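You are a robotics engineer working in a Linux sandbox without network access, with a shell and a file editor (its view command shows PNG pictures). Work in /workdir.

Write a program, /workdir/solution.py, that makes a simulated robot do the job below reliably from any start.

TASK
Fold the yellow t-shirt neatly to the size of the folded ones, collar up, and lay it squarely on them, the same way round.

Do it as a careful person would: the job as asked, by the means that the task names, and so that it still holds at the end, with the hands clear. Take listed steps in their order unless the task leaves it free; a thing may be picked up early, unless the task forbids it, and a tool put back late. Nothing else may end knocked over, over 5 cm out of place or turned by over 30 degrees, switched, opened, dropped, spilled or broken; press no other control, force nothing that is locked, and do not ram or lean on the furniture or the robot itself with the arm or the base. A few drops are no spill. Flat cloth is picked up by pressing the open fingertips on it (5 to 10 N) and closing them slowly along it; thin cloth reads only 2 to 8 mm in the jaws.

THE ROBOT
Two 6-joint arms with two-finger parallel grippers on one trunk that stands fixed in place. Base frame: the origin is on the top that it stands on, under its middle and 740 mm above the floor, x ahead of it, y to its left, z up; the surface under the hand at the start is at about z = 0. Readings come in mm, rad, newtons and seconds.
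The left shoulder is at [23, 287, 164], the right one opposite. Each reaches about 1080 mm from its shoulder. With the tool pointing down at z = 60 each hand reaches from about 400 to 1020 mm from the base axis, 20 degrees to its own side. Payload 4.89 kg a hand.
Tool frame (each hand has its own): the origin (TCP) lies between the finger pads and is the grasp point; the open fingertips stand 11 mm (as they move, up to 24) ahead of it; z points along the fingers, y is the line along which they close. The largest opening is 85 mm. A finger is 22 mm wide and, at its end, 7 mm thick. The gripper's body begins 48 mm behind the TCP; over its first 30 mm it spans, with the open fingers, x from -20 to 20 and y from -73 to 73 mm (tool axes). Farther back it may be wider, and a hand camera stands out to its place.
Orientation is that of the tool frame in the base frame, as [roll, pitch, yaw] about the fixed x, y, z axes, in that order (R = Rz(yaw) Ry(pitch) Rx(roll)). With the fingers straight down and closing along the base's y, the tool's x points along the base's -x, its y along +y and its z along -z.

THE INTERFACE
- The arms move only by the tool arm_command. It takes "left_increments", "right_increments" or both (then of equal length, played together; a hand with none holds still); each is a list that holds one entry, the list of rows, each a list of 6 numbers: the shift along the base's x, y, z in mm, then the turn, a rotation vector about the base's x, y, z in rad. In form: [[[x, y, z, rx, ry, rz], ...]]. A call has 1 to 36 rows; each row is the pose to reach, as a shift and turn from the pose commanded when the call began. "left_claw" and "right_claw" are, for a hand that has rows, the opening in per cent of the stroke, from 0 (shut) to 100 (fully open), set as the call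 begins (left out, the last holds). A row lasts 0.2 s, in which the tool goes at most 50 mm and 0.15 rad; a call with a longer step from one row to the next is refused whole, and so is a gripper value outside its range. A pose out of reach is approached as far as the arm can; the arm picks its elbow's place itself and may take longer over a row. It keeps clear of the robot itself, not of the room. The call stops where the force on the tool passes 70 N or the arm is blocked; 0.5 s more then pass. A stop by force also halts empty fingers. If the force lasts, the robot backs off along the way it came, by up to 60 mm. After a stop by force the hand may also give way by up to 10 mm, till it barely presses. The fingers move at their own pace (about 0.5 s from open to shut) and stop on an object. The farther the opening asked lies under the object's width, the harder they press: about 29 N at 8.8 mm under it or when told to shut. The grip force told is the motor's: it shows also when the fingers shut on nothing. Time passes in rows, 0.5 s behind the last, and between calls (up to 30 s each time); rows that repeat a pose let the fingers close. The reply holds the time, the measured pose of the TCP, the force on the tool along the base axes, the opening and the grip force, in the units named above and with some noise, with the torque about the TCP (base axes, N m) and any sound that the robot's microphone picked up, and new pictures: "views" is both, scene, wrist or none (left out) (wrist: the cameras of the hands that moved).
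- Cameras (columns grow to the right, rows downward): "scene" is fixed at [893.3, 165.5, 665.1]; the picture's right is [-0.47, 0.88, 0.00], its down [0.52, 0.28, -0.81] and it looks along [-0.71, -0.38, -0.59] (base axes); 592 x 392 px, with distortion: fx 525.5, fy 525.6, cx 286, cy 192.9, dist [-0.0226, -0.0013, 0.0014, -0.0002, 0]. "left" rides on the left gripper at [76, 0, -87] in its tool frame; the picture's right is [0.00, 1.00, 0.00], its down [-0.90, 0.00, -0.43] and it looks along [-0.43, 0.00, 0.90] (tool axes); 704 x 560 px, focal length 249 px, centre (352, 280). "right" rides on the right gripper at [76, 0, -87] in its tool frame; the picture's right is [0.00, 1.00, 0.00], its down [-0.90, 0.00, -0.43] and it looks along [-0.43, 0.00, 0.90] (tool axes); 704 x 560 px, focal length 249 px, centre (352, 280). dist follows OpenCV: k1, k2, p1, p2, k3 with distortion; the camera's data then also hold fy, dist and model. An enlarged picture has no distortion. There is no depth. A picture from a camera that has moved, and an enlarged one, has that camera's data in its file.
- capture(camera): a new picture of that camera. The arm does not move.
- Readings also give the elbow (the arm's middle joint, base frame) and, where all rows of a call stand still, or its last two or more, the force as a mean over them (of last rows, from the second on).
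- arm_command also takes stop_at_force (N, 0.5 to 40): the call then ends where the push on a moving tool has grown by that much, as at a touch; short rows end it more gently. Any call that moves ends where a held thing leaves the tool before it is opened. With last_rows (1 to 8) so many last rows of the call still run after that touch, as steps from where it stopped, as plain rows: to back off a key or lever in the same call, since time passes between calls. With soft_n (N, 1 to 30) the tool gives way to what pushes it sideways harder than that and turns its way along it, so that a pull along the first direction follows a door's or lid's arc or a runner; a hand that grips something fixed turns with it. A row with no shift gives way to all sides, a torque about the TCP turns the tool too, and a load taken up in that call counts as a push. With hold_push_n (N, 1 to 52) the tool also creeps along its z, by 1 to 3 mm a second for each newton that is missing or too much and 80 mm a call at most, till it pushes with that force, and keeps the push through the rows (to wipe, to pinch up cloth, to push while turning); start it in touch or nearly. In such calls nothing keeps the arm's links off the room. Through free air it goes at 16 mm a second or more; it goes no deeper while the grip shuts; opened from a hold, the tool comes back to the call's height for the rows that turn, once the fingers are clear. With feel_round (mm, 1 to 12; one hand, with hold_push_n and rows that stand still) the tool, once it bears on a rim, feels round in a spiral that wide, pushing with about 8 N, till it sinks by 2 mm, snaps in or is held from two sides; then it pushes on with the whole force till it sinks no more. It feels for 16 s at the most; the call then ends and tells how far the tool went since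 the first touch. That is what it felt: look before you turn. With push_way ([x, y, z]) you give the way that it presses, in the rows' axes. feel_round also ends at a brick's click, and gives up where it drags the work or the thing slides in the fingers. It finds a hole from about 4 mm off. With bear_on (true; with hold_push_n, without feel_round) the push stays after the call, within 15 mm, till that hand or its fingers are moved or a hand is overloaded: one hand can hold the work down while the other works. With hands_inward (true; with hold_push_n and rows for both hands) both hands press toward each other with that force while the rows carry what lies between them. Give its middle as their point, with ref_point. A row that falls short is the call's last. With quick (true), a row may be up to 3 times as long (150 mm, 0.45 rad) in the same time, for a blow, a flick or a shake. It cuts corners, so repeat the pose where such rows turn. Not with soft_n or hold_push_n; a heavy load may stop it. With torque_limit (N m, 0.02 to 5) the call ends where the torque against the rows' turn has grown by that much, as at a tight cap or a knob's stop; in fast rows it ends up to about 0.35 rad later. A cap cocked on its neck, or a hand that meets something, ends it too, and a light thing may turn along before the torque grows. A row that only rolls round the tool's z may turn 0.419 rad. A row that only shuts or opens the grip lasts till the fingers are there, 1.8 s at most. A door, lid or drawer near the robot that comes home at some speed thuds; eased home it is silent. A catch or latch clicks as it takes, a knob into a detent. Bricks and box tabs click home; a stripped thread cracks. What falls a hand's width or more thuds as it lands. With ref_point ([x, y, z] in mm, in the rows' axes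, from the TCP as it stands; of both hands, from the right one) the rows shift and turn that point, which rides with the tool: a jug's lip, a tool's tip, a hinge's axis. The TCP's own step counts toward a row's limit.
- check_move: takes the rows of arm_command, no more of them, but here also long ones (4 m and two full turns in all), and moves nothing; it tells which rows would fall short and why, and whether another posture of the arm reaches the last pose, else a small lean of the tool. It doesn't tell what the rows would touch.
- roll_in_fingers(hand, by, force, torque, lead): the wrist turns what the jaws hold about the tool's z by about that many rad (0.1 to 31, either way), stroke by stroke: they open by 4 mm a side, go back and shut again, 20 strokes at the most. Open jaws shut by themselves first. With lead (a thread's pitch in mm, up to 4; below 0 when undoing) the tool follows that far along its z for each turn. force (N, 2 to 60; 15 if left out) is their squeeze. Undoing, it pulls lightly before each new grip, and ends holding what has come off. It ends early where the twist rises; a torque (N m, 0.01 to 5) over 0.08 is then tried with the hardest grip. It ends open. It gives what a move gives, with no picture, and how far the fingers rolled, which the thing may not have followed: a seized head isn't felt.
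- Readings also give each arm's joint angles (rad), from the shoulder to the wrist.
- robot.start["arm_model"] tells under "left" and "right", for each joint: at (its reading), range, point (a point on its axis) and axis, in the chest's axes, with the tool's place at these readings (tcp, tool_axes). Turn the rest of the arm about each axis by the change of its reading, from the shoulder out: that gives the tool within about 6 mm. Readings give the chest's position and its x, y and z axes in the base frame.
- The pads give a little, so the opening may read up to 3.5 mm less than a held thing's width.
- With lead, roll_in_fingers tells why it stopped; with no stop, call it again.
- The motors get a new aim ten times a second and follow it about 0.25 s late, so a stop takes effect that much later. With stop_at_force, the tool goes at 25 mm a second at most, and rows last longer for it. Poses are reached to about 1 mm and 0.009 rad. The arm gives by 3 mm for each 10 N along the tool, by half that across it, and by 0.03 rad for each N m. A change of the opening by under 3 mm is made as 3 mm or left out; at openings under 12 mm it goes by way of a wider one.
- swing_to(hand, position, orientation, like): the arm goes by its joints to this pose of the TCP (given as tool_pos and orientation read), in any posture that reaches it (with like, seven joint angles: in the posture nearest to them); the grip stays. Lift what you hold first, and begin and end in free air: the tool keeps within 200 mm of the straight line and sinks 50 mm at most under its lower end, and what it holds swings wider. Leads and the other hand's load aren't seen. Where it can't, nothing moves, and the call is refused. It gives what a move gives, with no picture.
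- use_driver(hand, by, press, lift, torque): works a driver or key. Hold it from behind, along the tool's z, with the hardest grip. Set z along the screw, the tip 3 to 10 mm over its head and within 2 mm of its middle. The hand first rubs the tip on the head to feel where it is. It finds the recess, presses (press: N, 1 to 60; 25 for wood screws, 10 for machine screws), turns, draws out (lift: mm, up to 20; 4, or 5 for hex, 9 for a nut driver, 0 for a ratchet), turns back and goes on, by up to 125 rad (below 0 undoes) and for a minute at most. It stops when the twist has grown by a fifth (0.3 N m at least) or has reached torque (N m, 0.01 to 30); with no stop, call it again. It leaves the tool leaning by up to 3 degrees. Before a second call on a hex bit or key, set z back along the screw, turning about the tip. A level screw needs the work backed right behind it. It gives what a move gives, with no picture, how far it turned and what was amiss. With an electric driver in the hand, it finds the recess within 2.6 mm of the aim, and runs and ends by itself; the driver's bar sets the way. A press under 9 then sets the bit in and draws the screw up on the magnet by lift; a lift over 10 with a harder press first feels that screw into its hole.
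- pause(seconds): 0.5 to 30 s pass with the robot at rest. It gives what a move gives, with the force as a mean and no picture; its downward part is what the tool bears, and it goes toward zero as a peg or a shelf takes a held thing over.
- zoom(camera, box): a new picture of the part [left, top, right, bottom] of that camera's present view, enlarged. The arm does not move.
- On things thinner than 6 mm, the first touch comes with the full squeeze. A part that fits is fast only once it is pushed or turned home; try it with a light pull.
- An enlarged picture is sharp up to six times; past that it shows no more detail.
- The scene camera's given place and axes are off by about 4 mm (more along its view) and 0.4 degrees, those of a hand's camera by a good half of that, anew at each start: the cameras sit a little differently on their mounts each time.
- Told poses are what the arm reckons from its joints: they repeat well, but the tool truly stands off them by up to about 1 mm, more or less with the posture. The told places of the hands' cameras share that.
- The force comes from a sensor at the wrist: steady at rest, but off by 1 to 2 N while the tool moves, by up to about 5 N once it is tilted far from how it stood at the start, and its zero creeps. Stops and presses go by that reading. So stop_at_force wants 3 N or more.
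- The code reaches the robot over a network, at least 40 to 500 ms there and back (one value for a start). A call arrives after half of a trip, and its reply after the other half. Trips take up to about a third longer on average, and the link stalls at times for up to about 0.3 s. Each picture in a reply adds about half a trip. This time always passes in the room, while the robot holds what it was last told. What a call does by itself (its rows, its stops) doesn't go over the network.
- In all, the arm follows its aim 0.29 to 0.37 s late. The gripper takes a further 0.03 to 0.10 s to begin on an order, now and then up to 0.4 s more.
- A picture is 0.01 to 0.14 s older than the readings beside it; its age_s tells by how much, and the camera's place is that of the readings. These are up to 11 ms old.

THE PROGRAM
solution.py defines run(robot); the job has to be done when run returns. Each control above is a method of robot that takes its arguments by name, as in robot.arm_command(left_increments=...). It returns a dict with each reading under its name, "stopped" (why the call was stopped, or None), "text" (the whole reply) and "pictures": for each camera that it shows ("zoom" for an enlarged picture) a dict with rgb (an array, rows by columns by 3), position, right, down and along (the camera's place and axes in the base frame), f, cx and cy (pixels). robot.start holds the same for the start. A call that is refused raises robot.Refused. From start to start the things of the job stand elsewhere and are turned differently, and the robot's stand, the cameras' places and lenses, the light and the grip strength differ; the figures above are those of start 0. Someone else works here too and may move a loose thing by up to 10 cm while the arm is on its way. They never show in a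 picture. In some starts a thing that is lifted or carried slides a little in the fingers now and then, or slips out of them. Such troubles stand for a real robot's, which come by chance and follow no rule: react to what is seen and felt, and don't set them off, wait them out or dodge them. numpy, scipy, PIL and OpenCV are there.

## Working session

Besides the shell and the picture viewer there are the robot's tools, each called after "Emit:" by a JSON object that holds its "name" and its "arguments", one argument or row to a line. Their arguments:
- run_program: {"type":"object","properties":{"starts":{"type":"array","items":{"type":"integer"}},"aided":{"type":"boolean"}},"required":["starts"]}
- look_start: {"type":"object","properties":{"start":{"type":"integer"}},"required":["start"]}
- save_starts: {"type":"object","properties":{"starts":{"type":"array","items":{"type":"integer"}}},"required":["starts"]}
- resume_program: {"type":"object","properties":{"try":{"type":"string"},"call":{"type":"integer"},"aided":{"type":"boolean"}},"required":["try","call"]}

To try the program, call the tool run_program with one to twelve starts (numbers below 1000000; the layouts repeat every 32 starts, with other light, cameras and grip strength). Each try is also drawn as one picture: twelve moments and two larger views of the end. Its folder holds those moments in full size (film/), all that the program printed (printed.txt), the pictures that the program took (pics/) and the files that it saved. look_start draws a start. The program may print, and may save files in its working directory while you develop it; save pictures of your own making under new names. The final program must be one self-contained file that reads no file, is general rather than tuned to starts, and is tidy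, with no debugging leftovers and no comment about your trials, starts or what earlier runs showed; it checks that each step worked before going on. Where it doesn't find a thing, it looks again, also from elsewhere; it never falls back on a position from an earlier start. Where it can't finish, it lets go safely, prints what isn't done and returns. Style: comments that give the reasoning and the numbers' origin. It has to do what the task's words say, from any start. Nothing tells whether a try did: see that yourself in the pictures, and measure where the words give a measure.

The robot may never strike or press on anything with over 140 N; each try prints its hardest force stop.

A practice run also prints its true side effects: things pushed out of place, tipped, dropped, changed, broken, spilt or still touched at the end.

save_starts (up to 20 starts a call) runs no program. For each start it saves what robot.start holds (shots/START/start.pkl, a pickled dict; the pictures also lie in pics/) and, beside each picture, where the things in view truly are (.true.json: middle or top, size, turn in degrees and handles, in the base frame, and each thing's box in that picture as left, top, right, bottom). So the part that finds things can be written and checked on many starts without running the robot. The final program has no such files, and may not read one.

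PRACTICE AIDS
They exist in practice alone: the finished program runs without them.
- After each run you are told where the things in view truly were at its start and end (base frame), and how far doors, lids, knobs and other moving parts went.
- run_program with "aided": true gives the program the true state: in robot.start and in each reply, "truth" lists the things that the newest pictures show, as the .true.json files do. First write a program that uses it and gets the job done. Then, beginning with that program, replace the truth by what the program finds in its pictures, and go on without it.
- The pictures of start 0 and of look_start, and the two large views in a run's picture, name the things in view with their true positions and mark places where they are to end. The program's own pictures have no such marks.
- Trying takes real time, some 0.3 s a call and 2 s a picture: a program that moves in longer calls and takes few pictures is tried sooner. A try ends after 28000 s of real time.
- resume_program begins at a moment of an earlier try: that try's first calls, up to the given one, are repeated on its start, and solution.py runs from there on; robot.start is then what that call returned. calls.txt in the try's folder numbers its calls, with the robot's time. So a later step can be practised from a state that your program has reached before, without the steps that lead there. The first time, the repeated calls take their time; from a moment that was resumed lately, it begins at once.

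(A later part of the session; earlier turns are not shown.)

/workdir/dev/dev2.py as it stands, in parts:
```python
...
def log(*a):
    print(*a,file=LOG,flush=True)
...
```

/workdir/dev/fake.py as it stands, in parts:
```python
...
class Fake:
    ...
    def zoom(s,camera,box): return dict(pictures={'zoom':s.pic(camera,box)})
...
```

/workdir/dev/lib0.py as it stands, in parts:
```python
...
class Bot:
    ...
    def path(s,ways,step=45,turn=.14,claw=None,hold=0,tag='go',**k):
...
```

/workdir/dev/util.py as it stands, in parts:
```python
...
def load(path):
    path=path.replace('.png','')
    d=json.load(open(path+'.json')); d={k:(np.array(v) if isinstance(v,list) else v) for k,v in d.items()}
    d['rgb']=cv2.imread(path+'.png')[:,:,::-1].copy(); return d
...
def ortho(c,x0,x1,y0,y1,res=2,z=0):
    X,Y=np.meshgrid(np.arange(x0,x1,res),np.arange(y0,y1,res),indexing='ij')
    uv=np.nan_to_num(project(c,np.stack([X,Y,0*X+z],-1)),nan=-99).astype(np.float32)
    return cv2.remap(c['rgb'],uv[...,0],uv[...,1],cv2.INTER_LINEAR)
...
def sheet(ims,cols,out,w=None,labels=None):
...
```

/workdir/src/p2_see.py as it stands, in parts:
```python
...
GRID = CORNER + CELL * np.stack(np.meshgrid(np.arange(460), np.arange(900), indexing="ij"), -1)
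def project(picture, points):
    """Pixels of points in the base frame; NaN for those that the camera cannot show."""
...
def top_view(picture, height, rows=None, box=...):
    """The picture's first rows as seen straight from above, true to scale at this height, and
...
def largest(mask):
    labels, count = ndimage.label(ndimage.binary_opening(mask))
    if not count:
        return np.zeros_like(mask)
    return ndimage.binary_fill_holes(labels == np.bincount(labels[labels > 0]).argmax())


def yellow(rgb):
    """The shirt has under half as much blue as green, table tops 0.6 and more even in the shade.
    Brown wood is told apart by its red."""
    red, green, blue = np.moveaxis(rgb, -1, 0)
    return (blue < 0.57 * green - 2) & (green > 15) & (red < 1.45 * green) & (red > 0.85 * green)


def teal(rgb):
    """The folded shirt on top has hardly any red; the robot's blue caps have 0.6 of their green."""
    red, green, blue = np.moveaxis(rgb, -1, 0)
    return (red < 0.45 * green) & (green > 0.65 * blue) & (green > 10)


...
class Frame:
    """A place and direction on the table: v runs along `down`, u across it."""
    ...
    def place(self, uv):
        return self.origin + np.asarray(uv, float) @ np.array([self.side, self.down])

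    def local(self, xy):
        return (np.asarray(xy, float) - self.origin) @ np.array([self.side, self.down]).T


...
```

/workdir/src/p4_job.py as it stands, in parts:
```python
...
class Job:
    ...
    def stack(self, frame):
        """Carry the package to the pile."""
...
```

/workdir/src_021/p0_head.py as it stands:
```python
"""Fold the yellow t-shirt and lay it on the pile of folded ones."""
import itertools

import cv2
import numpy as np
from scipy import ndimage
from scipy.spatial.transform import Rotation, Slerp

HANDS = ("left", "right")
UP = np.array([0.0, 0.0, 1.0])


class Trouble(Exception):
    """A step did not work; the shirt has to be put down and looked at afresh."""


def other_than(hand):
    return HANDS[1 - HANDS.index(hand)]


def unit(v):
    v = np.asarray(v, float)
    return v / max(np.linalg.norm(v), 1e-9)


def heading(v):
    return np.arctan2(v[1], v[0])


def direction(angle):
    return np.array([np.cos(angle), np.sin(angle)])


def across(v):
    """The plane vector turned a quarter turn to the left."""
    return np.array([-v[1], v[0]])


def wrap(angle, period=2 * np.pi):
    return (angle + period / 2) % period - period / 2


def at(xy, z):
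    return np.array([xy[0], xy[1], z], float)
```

View /workdir/tmp/a.png

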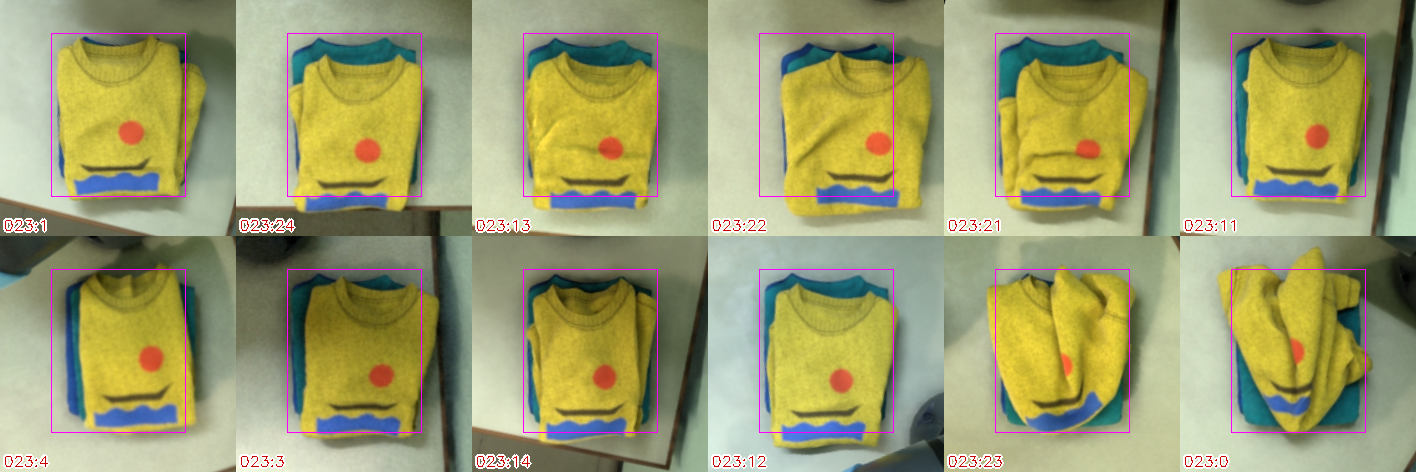

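```bash
cd /workdir; cat > dev/stage.py <<'E'
# stage.py RUN starts tag[,tag] : the picture before each log line '@ tag', turned so that the collar is up if a frame is known
import sys,re; sys.path.insert(0,'dev')
from util import *
exec(open('src/p0_head.py').read()+open('src/p2_see.py').read())
run=sys.argv[1]; o=dict(w=230,half=170,z=12,cols=6); o.update({a.split('=')[0]:int(a.split('=')[1]) for a in sys.argv[4:]}); ims=[];lab=[]
for k in sys.argv[2].split(','):
    d=f'runs/{run}_start{k}'; L=open(d+'/log.txt').read().splitlines(); ps=sorted(glob.glob(d+'/pics/*zoom.png'))
    for tag in sys.argv[3].split(','):
        tag,_,which=tag.partition(':'); r=[i for i,l in enumerate(L) if l.startswith('@ '+tag)]
        for i in (r if which=='*' else [r[int(which or -1)]] if r else []):
            n=sum(' zoom ' in l for l in L[:i]); sp=[l for l in L[:i+1] if l.startswith('@ spread')]
            a=np.radians(float(sp[-1].split('angle=')[1].split()[0])); c=load(ps[n-1]); rgb,seen=top_view(c,o['z']); m=largest(yellow(rgb)&seen)
            P=Frame((0,0),a).local(GRID[m]); F=Frame(Frame((0,0),a).place((P.min(0)+P.max(0))/2),a); h=o['half']
            U,V=np.meshgrid(np.linspace(-h,h,o['w'])*o.get('ar',100)/100,np.linspace(-h,h,o['w'])); U=cv2.resize(U,(o['w']*o.get('ar',100)//100,o['w'])); V=cv2.resize(V,U.shape[::-1]); uv=project(c,np.insert(F.place(np.stack([U,V],-1)),2,o['z'],-1)).astype(np.float32)
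            im=cv2.remap(np.asarray(c['rgb']),uv[...,0],uv[...,1],cv2.INTER_AREA); ims.append(np.clip(im*(195/np.percentile(rgb[m][:,0],90)),0,255).astype(np.uint8)); lab.append(f'{k} {tag}')
sheet(ims,o['cols'],'tmp/a.png',labels=lab)
E
python3 dev/stage.py 023 1,24,13,22,21,11,4,3,14,12 strip,package w=300 half=235 ar=50 cols=10; for k in 1 24 13 22 21 11 4 3 14 12; do echo "$k $(grep '^@ \(strip\|package\)' runs/023_start$k/log.txt | sed 's/ cpu.*//;s/@ //' | tr '\n' ' ' | tr -d ' ')"; done
```

```text
1 striplength=425.9widths=[[-74,74],[-75,75],[-80,78],[-86,86]]packageends=[215,216]top=2.5u=[[-92,88],[-91,85],[-88,78]]
24 striplength=417.4widths=[[-74,74],[-74,79],[-78,85],[-77,78]]packageends=[205,198]top=-5.1u=[[-80,81],[-79,87],[-80,85]]
13 striplength=427.2widths=[[-77,77],[-79,75],[-80,78],[-79,79]]packageends=[213,208]top=-0.8u=[[-77,81],[-79,83],[-80,80]]
22 striplength=431.6widths=[[-88,89],[-88,95],[-86,95],[-82,82]]packageends=[214,215]top=-0.5u=[[-94,91],[-94,95],[-93,99]]
21 striplength=429.2widths=[[-72,72],[-70,72],[-74,77],[-79,79]]packageends=[212,206]top=-6.4u=[[-79,85],[-79,83],[-80,81]]
11 striplength=425.5widths=[[-72,72],[-70,70],[-70,74],[-73,74]]packageends=[206,214]top=-1.2u=[[-77,75],[-75,77],[-72,79]]
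4 striplength=419.5widths=[[-74,74],[-75,75],[-74,81],[-74,76]]packageends=[214,218]top=6.6u=[[-79,81],[-79,81],[-78,82]]
3 striplength=420.7widths=[[-77,77],[-74,75],[-73,83],[-82,82]]packageends=[210,204]top=-5.4u=[[-99,82],[-98,80],[-94,75]]
14 striplength=426.7widths=[[-71,70],[-70,68],[-69,72],[-75,76]]packageends=[213,214]top=0.7u=[[-81,76],[-76,76],[-74,77]]
12 striplength=428.8widths=[[-79,79],[-67,77],[-74,76],[-77,77]]packageends=[223,222]top=10.8u=[[-81,79],[-77,81],[-76,80]]
```

View /workdir/tmp/a.png

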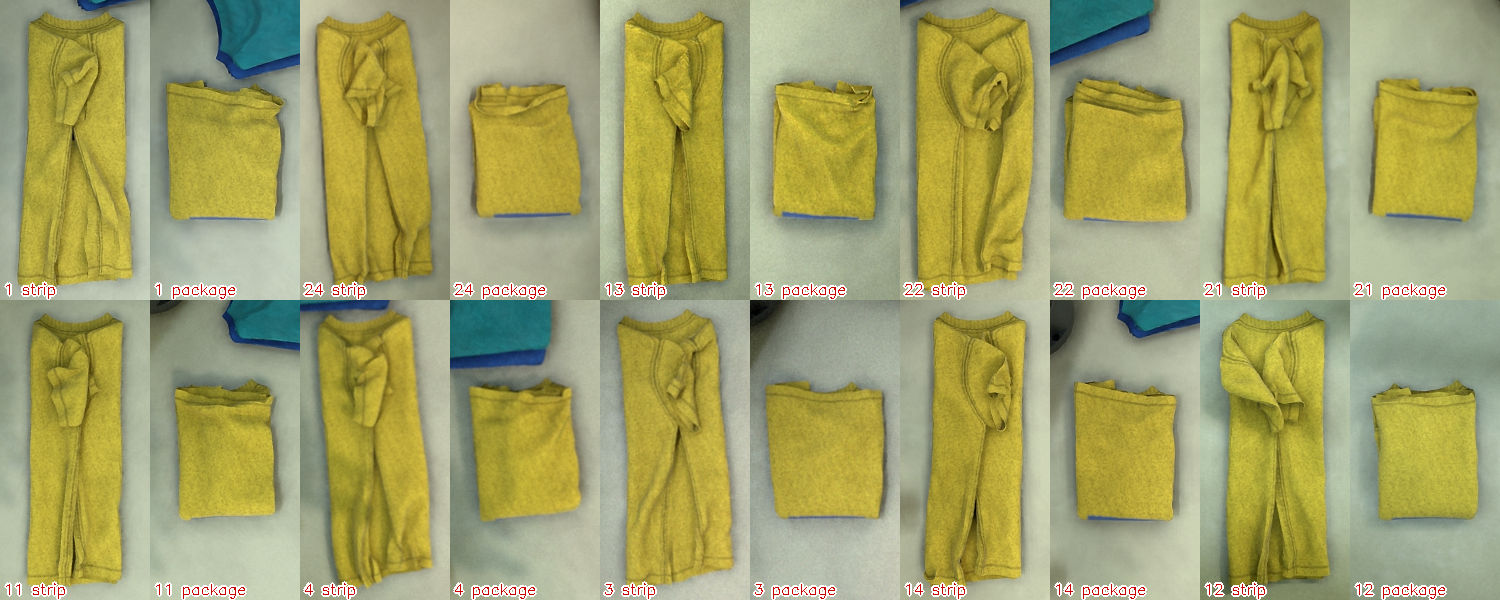

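```bash
cd /workdir; python3 dev/stage.py 023 1,24,13,22,21,11,4,3,14,12,23,0 spread:-1 w=200 half=270 z=4 cols=6; cp tmp/a.png tmp/b.png; python3 dev/stage.py 023 1,22,21,0 spread:1,spread:2 w=200 half=270 z=4 cols=6; python3 -c "
import cv2,numpy as np
a,b=cv2.imread('tmp/b.png'),cv2.imread('tmp/a.png');cv2.imwrite('tmp/a.png',np.vstack([a,b]))"; grep '^@ \(spread\|side\|neck\|room\|lay\|ends\)' runs/023_start22/log.txt | cut -c1-150; grep -h '^@ spread' runs/023_start{1,21,0}/log.txt | cut -c1-120
```

```text
@ room table=[[-220, -900], [558, 632]] pile=[313, 346] angle=3.8 size=[186, 226] cpu=2
@ spread score=225.6 area=34944.0 misfit=235.3 print=0.0 at=[342, 40] angle=53.3 cpu=12
@ ends cost=0.0 twists=[0, 0] cpu=12
@ lay cost=0.4 fold=None angle=90.0 at=[347, -213] cpu=13
@ spread score=582.2 area=117884.0 misfit=1.0 print=0.0 at=[490, 20] angle=224.3 cpu=14
@ lay cost=0.1 fold=0.5 angle=240.0 at=[404, 171] cpu=20
@ spread score=342.3 area=134456.0 misfit=1.3 print=0.0 at=[410, 170] angle=236.2 cpu=21
@ lay cost=0.3 fold=0.5 angle=255.0 at=[348, 216] cpu=32
@ spread score=466.3 area=136340.0 misfit=0.8 print=0.0 at=[340, 225] angle=255.6 cpu=33
@ side side=1 spots=[[174, 125], [134, 388]] cpu=35
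@ neck misfit=1.0 shift=[0, -2] cpu=35
@ side side=1 spots=[[173, 135], [136, 390]] cpu=35
@ neck misfit=0.8 shift=[0, -2] cpu=36
@ side side=1 spots=[] cpu=36
@ side side=-1 spots=[[219, 111], [138, 409]] cpu=36
@ neck misfit=0.9 shift=[0, -1] cpu=36
@ side side=-1 spots=[] cpu=36
@ spread score=229.1 area=34380.0 misfit=237.3 print=0.0 at=[474, 347] angle=72.6 cpu=7
@ spread score=543.1 area=113944.0 misfit=1.1 print=0.0 at=[422, -1] angle=225.9 cpu=11
@ spread score=355.5 area=129608.0 misfit=1.3 print=0.0 at=[244, 229] angle=272.0 cpu=21
@ spread score=338.9 area=134852.0 misfit=1.5 print=0.0 at=[252, 260] angle=271.1 cpu=30
@ spread score=223.4 area=34752.0 misfit=237.4 print=0.0 at=[677, 133] angle=33.4 cpu=13
@ spread score=498.6 area=116356.0 misfit=1.0 print=0.0 at=[477, 22] angle=227.3 cpu=15
@ spread score=407.6 area=133220.0 misfit=0.9 print=0.0 at=[370, -250] angle=106.5 cpu=62
@ spread score=341.9 area=133624.0 misfit=1.0 print=0.0 at=[281, -294] angle=74.7 cpu=80
@ spread score=227.1 area=34300.0 misfit=237.3 print=0.0 at=[730, 125] angle=43.8 cpu=8
@ spread score=561.1 area=116444.0 misfit=1.1 print=0.0 at=[490, 17] angle=224.8 cpu=10
@ spread score=371.1 area=136208.0 misfit=1.2 print=0.0 at=[363, -263] angle=105.3 cpu=16
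@ spread score=336.7 area=133196.0 misfit=1.2 print=0.0 at=[295, -306] angle=87.1 cpu=18
```

View /workdir/tmp/a.png

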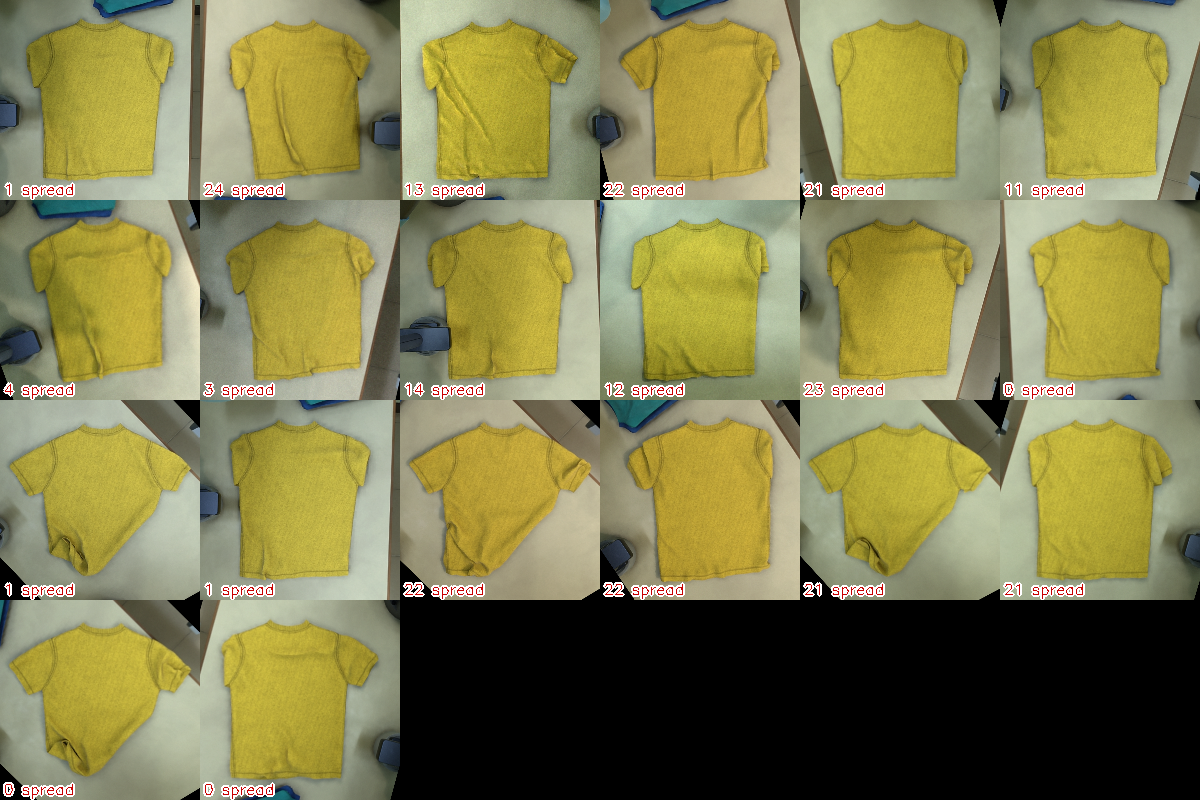

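```bash
cd /workdir; python3 - <<'E'
import sys; sys.path.insert(0,'dev')
from util import *
exec(open('src/p0_head.py').read()+open('src/p2_see.py').read())
ims=[];lab=[]
for p in sorted(glob.glob('runs/023_start22/pics/*zoom.png')):
    c=load(p); rgb,seen=top_view(c,32); m=largest(teal(rgb)&seen)
    P=GRID[m]
    print(p[-12:],m.sum()*4,P.min(0) if len(P) else '',P.max(0) if len(P) else '')
E
grep -n 'zoom\|^@ \(lay\|side\|strip\|pack\)' runs/023_start22/log.txt | cut -c1-60 | head -40
```

```text
006_zoom.png 36636 [202. 252.] [424. 436.]
012_zoom.png 37044 [202. 252.] [424. 440.]
015_zoom.png 35440 [202. 254.] [424. 442.]
017_zoom.png 37056 [202. 252.] [424. 440.]
032_zoom.png 22768 [210. 252.] [422. 396.]
046_zoom.png 29220 [208. 252.] [422. 424.]
059_zoom.png 33556 [204. 252.] [422. 440.]
068_zoom.png 35820 [202. 254.] [424. 442.]
079_zoom.png 35452 [202. 254.] [424. 442.]
090_zoom.png 36920 [202. 254.] [424. 442.]
102_zoom.png 36940 [208. 284.] [432. 476.]
105_zoom.png 37128 [208. 286.] [432. 480.]
116_zoom.png 1100 [216. 284.] [252. 348.]
118_zoom.png 1056 [216. 284.] [252. 348.]
119_zoom.png 1056 [216. 284.] [252. 346.]
6:  #5 zoom 0r {'camera': 'left'} real 2/13 t None 
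13:  #10 zoom 0r {'camera': 'left'} real 1/61 t None 
16:  #12 zoom 0r {'camera': 'left'} real 1/67 t None 
18:  #14 zoom 0r {'camera': 'left'} real 1/71 t None 
21:@ lay cost=0.4 fold=None angle=90.0 at=[347, -213] cpu=13
31:  #24 zoom 0r {'camera': 'right'} real 2/849 t None 
33:@ lay cost=0.1 fold=0.5 angle=240.0 at=[404, 171] cpu=20
43:  #34 zoom 0r {'camera': 'right'} real 1/1223 t None 
45:@ lay cost=0.3 fold=0.5 angle=255.0 at=[348, 216] cpu=32
55:  #44 zoom 0r {'camera': 'right'} real 1/1415 t None 
57:@ side side=1 spots=[[174, 125], [134, 388]] cpu=35
65:  #51 zoom 0r {'camera': 'left'} real 1/1572 t None 
67:@ side side=1 spots=[[173, 135], [136, 390]] cpu=35
77:  #60 zoom 0r {'camera': 'left'} real 1/1703 t None 
79:@ side side=1 spots=[] cpu=36
80:@ side side=-1 spots=[[219, 111], [138, 409]] cpu=36
90:  #69 zoom 0r {'camera': 'left'} real 1/1845 t None 
92:@ side side=-1 spots=[] cpu=36
93:@ strip length=431.6 widths=[[-88, 89], [-88, 95], [-86, 
104:  #79 zoom 0r {'camera': 'left'} real 1/2061 t None 
106:  #81 zoom 0r {'camera': 'left'} real 1/2066 t None 
107:@ package ends=[214, 215] top=-0.5 u=[[-94, 91], [-94, 9
119:  #92 zoom 0r {'camera': 'left'} real 1/2324 t None 
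122:  #94 zoom 0r {'camera': 'left'} real 1/2327 t None 
123:  #95 zoom 0r {'camera': 'left'} real 3/2332 t None 
```

```bash
cd /workdir; sed -n 93,106p runs/023_start22/log.txt | cut -c1-230; python3 - <<'E'
import sys; sys.path.insert(0,'dev')
from util import *
ims=[]
for n in ('090','102'):
    c=load(f'runs/023_start22/pics/{n}_zoom.png'); im=ortho(c,100,560,-80,560,res=1.6,z=25); ims.append(np.clip(im*1.3,0,255).astype(np.uint8))
sheet(ims,2,'tmp/a.png')
E
```

```text
@ strip length=431.6 widths=[[-88, 89], [-88, 95], [-86, 95], [-82, 82]] cpu=36
@ plan gap=18.0 cost=0.4 yaw=[[-16, -16], [164, 164]] end=[[298, 215, 24], [410, 162, 24]] lean=[[-34, 9], [-34, 9]] cpu=36
  #70 arm_ 25r {'claw': 47} real 8/1853 t 202.0 | l [188, -180, 113] F[1, -1, 0] o39.5 | r [320, -197, 112] F[-1, 1, 1] o40.3 
  #71 arm_ 2r {'claw': 35} real 4/1857 t 203.2 | l [188, -180, 55] F[0, 0, 0] o29.6 | r [318, -194, 55] F[-1, 0, 2] o30.4 
  #72 arm_ 5r {'stop_at_force': 5} real 23/1880 t 205.1 | l [188, -180, 28] F[0, 0, 3] o29.9 | r [319, -195, 29] F[-1, 0, 1] o30.4 
  #73 arm_ 3r {'hold_push_n': 8} real 15/1895 t 206.5 | l [188, -180, 27] F[0, 1, 7] o29.9 | r [319, -195, 27] F[0, -1, 7] o30.4 
  #74 arm_ 1r {'hold_push_n': 7, 'claw': 0} real 68/1963 t 212.2 | l [188, -181, 28] F[1, 1, 7] o3.9 | r [319, -195, 28] F[0, 2, 8] o3.6 
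  #75 arm_ 21r {} real 58/2021 t 217.3 | l [301, 229, 42] F[1, -1, 1] o3.6 | r [412, 175, 41] F[-2, 0, 2] o3.6 
  #76 arm_ 1r {'claw': 31} real 17/2037 t 218.5 | l [302, 229, 42] F[1, 0, 4] o25.5 | r [412, 175, 41] F[-1, 0, 1] o26.5 
  #77 arm_ 3r {} real 13/2050 t 219.9 | l [309, 257, 48] F[1, -2, 3] o25.5 | r [420, 204, 47] F[0, 0, 0] o26.5 
  #78 arm_ 31r {'claw': 47} real 10/2060 t 227.0 | l [379, 347, 523] F[1, -1, 0] o40.3 | r [450, -340, 354] F[-1, 0, 0] o40.3 
  #79 zoom 0r {'camera': 'left'} real 1/2061 t None 
  #80 arm_ 7r {'claw': 47} real 3/2065 t 229.6 | l [399, 114, 524] F[0, 0, 0] o40.3 | r [450, -340, 354] F[-1, 0, 0] o40.3 
  #81 zoom 0r {'camera': 'left'} real 1/2066 t None 
```

View /workdir/tmp/a.png

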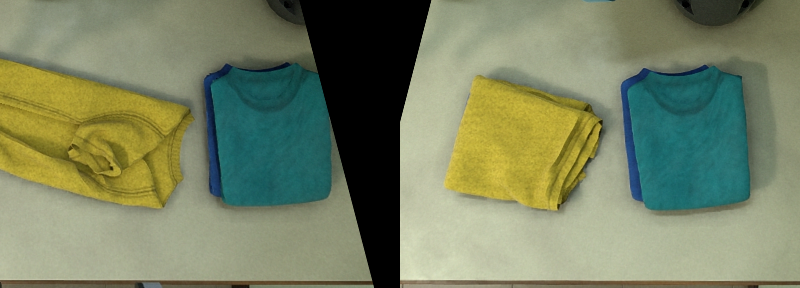

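```bash
cd /workdir; grep -n "def stack" -A32 src_022/p4_job.py | grep -n "Station\|let_go\|follow\|stay" | cut -c1-200; for k in 1 24 13 22 21 11 4 3 14 12; do L=runs/023_start$k/log.txt; echo "$k $(grep '^@ plan' $L | tail -1 | sed 's/ cpu.*//;s/@ plan//;s/end=.*lean/lean/' | tr -d ' ') $(grep -A3 "'claw': 0" $L | tail -4 | sed -E 's/.*\| l (\[[^]]*\]) F(\[[^]]*\]) (o[0-9.]*) \| r (\[[^]]*\]) F(\[[^]]*\]) (o[0-9.]*).*/\3\6/' | tr '\n' ' ')"; done; ls runs/023_start24/pics | tail -8; ls runs/023_start24/film
```

```text
1 gap=20.0cost=0.7yaw=[[1,-76],[181,104]]lean=[[21,12],[21,12]] o6.4o7.7 o6.1o6.7 o6.1o6.7 o25.9o25.6 
24 gap=18.1cost=0.9yaw=[[5,90],[5,90]]lean=[[14,8],[32,0]] o8.0o7.6 o7.1o7.1 o7.1o7.1 o26.5o26.0 
13 gap=11.0cost=0.9yaw=[[-182,-85],[-2,95]]lean=[[8,0],[-2,17]] o7.6o8.1 o7.3o6.8 o7.3o6.8 o25.9o25.7 
22 gap=17.3cost=0.6yaw=[[-15,-85],[-15,-85]]lean=[[0,8],[14,8]] o7.5o8.1 o6.8o7.5 o6.8o7.5 o25.5o26.5 
21 gap=15.9cost=1.1yaw=[[-198,-86],[-18,94]]lean=[[32,0],[32,0]] o7.6o7.1 o6.4o6.4 o6.4o6.0 o26.5o26.0 
11 gap=16.1cost=1.1yaw=[[17,-82],[17,-82]]lean=[[35,-20],[43,25]] o6.8o8.6 o6.5o7.9 o6.5o7.9 o26.3o25.9 
4 gap=19.8cost=0.7yaw=[[-15,-106]]lean=[[5,17]]   #69 arm_ 1r {'hold_push_n': 7, 'claw': 0} real 46/1833 t 197.3 | l [248, 48, 29] F[2, 1, 8] o7.6    #70 arm_ 27r {'views': 'scene'} real 102/1934 t 203.5 | l [200, 410, 266] F[0, -1, -2] o6.3    #71 arm_ 12r {} real 54/1988 t 206.7 | l [384, 353, 83] F[0, 1, -1] o6.3    #72 arm_ 1r {'claw': 31} real 15/2003 t 207.9 | l [384, 353, 83] F[0, 1, -1] o26.5  
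3 gap=6.9cost=2.0yaw=[[14,-93],[194,87]]lean=[[28,16],[35,20]] o7.9o6.8 o6.8o6.5 o6.8o6.5 o25.9o26.3 
14 gap=8.6cost=1.8yaw=[[-4,-79],[176,101]]lean=[[35,20],[50,0]] o8.3o9.1 o7.2o7.2 o7.7o7.2 o26.4o25.9 
12 gap=17.5cost=1.1yaw=[[-90,-99],[90,81]]lean=[[-24,0],[-31,54]] o6.4o6.7 o6.4o5.9 o6.4o5.9 o26.3o26.0 
085_zoom.json
085_zoom.png
087_zoom.json
087_zoom.png
094_scene.json
094_scene.png
099_zoom.json
099_zoom.png
00_0s.png
01_15s.png
02_43s.png
03_59s.png
04_90s.png
05_106s.png
06_129s.png
07_146s.png
08_164s.png
09_184s.png
10_226s.png
11_254s.png
```

```bash
cd /workdir; python3 - <<'E'
import sys; sys.path.insert(0,'dev')
from util import *
exec(open('src/p0_head.py').read()+open('src/p2_see.py').read())
ims=[];lab=[]
for k in (1,24,13,22,21,3,14,23):
    d=f'runs/023_start{k}'; p=sorted(glob.glob(d+'/pics/*scene.png'))[-1]; c=load(p); rgb=np.asarray(c['rgb']); m=largest(yellow(rgb.astype(float)))
    if m.sum()<50: continue
    y,x=np.argwhere(m).mean(0).astype(int); im=cv2.copyMakeBorder(rgb,150,150,150,150,0)[y+150-120:y+150+100,x+150-85:x+150+85]
    ims.append(cv2.resize(np.clip(im*1.2,0,255).astype(np.uint8),None,fx=1.1,fy=1.1)); lab.append(str(k))
sheet(ims,8,'tmp/a.png',labels=lab)
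E
```

```text
(no output)
```

View /workdir/tmp/a.png

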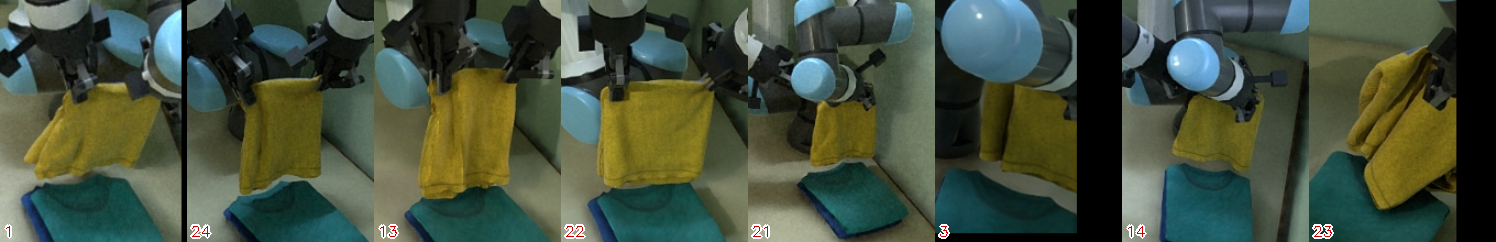

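```bash
cd /workdir; tail -3 runs/022_start1/printed.txt | cut -c1-400; ls runs/023_start4/ runs/023_start4/film | tr '\n' ' '; grep '^@ \(spread\|lay\|package\|plan\|noplan\|strip\)' runs/023_start4/log.txt | tail -14 | cut -c1-170
```

```text
runs/023_start4/: calls.txt film film.png log.txt pics printed.txt solution.py  runs/023_start4/film: 00_0s.png 01_33s.png 02_45s.png 03_66s.png 04_85s.png 05_98s.png 06_114s.png 07_133s.png 08_149s.png 09_185s.png 10_204s.png 11_215s.png @ spread score=216.5 area=33576.0 misfit=237.4 print=0.0 at=[563, 243] angle=56.0 cpu=27
@ lay cost=0.4 fold=None angle=90.0 at=[301, -213] cpu=28
@ spread score=604.9 area=113600.0 misfit=1.2 print=0.0 at=[461, 12] angle=219.3 cpu=29
@ lay cost=0.6 fold=0.6 angle=255.0 at=[302, 241] cpu=37
@ spread score=402.3 area=128256.0 misfit=1.3 print=0.0 at=[308, 247] angle=249.5 cpu=38
@ plan gap=43.5 cost=0.0 yaw=[[-106, -106], [74, 74]] end=[[283, 130, 15], [240, -138, 15]] lean=[[-4, -14], [-4, -14]] cpu=39
@ plan gap=25.0 cost=0.6 yaw=[[-106, -106], [74, 74]] end=[[295, 154, 22], [150, -133, 22]] lean=[[4, 14], [4, 14]] cpu=40
@ strip length=419.5 widths=[[-74, 74], [-75, 75], [-74, 81], [-74, 76]] cpu=41
@ plan gap=18.7 cost=0.6 yaw=[[-16, -16], [164, 164]] end=[[242, 229, 24], [341, 181, 24]] lean=[[-12, 21], [0, 16]] cpu=41
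@ package ends=[214, 218] top=6.6 u=[[-79, 81], [-79, 81], [-78, 82]] cpu=42
@ plan gap=19.8 cost=0.7 yaw=[[-15, -106]] end=[[411, 345, 142]] lean=[[5, 17]] cpu=42
```

```bash
cd /workdir; python3 - <<'E'
import cv2,numpy as np,glob
ims=[]
for r in ('023_start24','023_start12','023_start22','022_start1'):
    im=cv2.imread(f'runs/{r}/film.png'); print(im.shape)
    h,w=im.shape[:2]; ims.append(im[int(h*0.6):,:])
cv2.imwrite('tmp/a.png',cv2.resize(np.vstack(ims[:2]),None,fx=0.75,fy=0.75,interpolation=cv2.INTER_AREA))
E
```

```text
(1000, 1280, 3)
(1000, 1280, 3)
(1000, 1280, 3)
(1000, 1280, 3)
```

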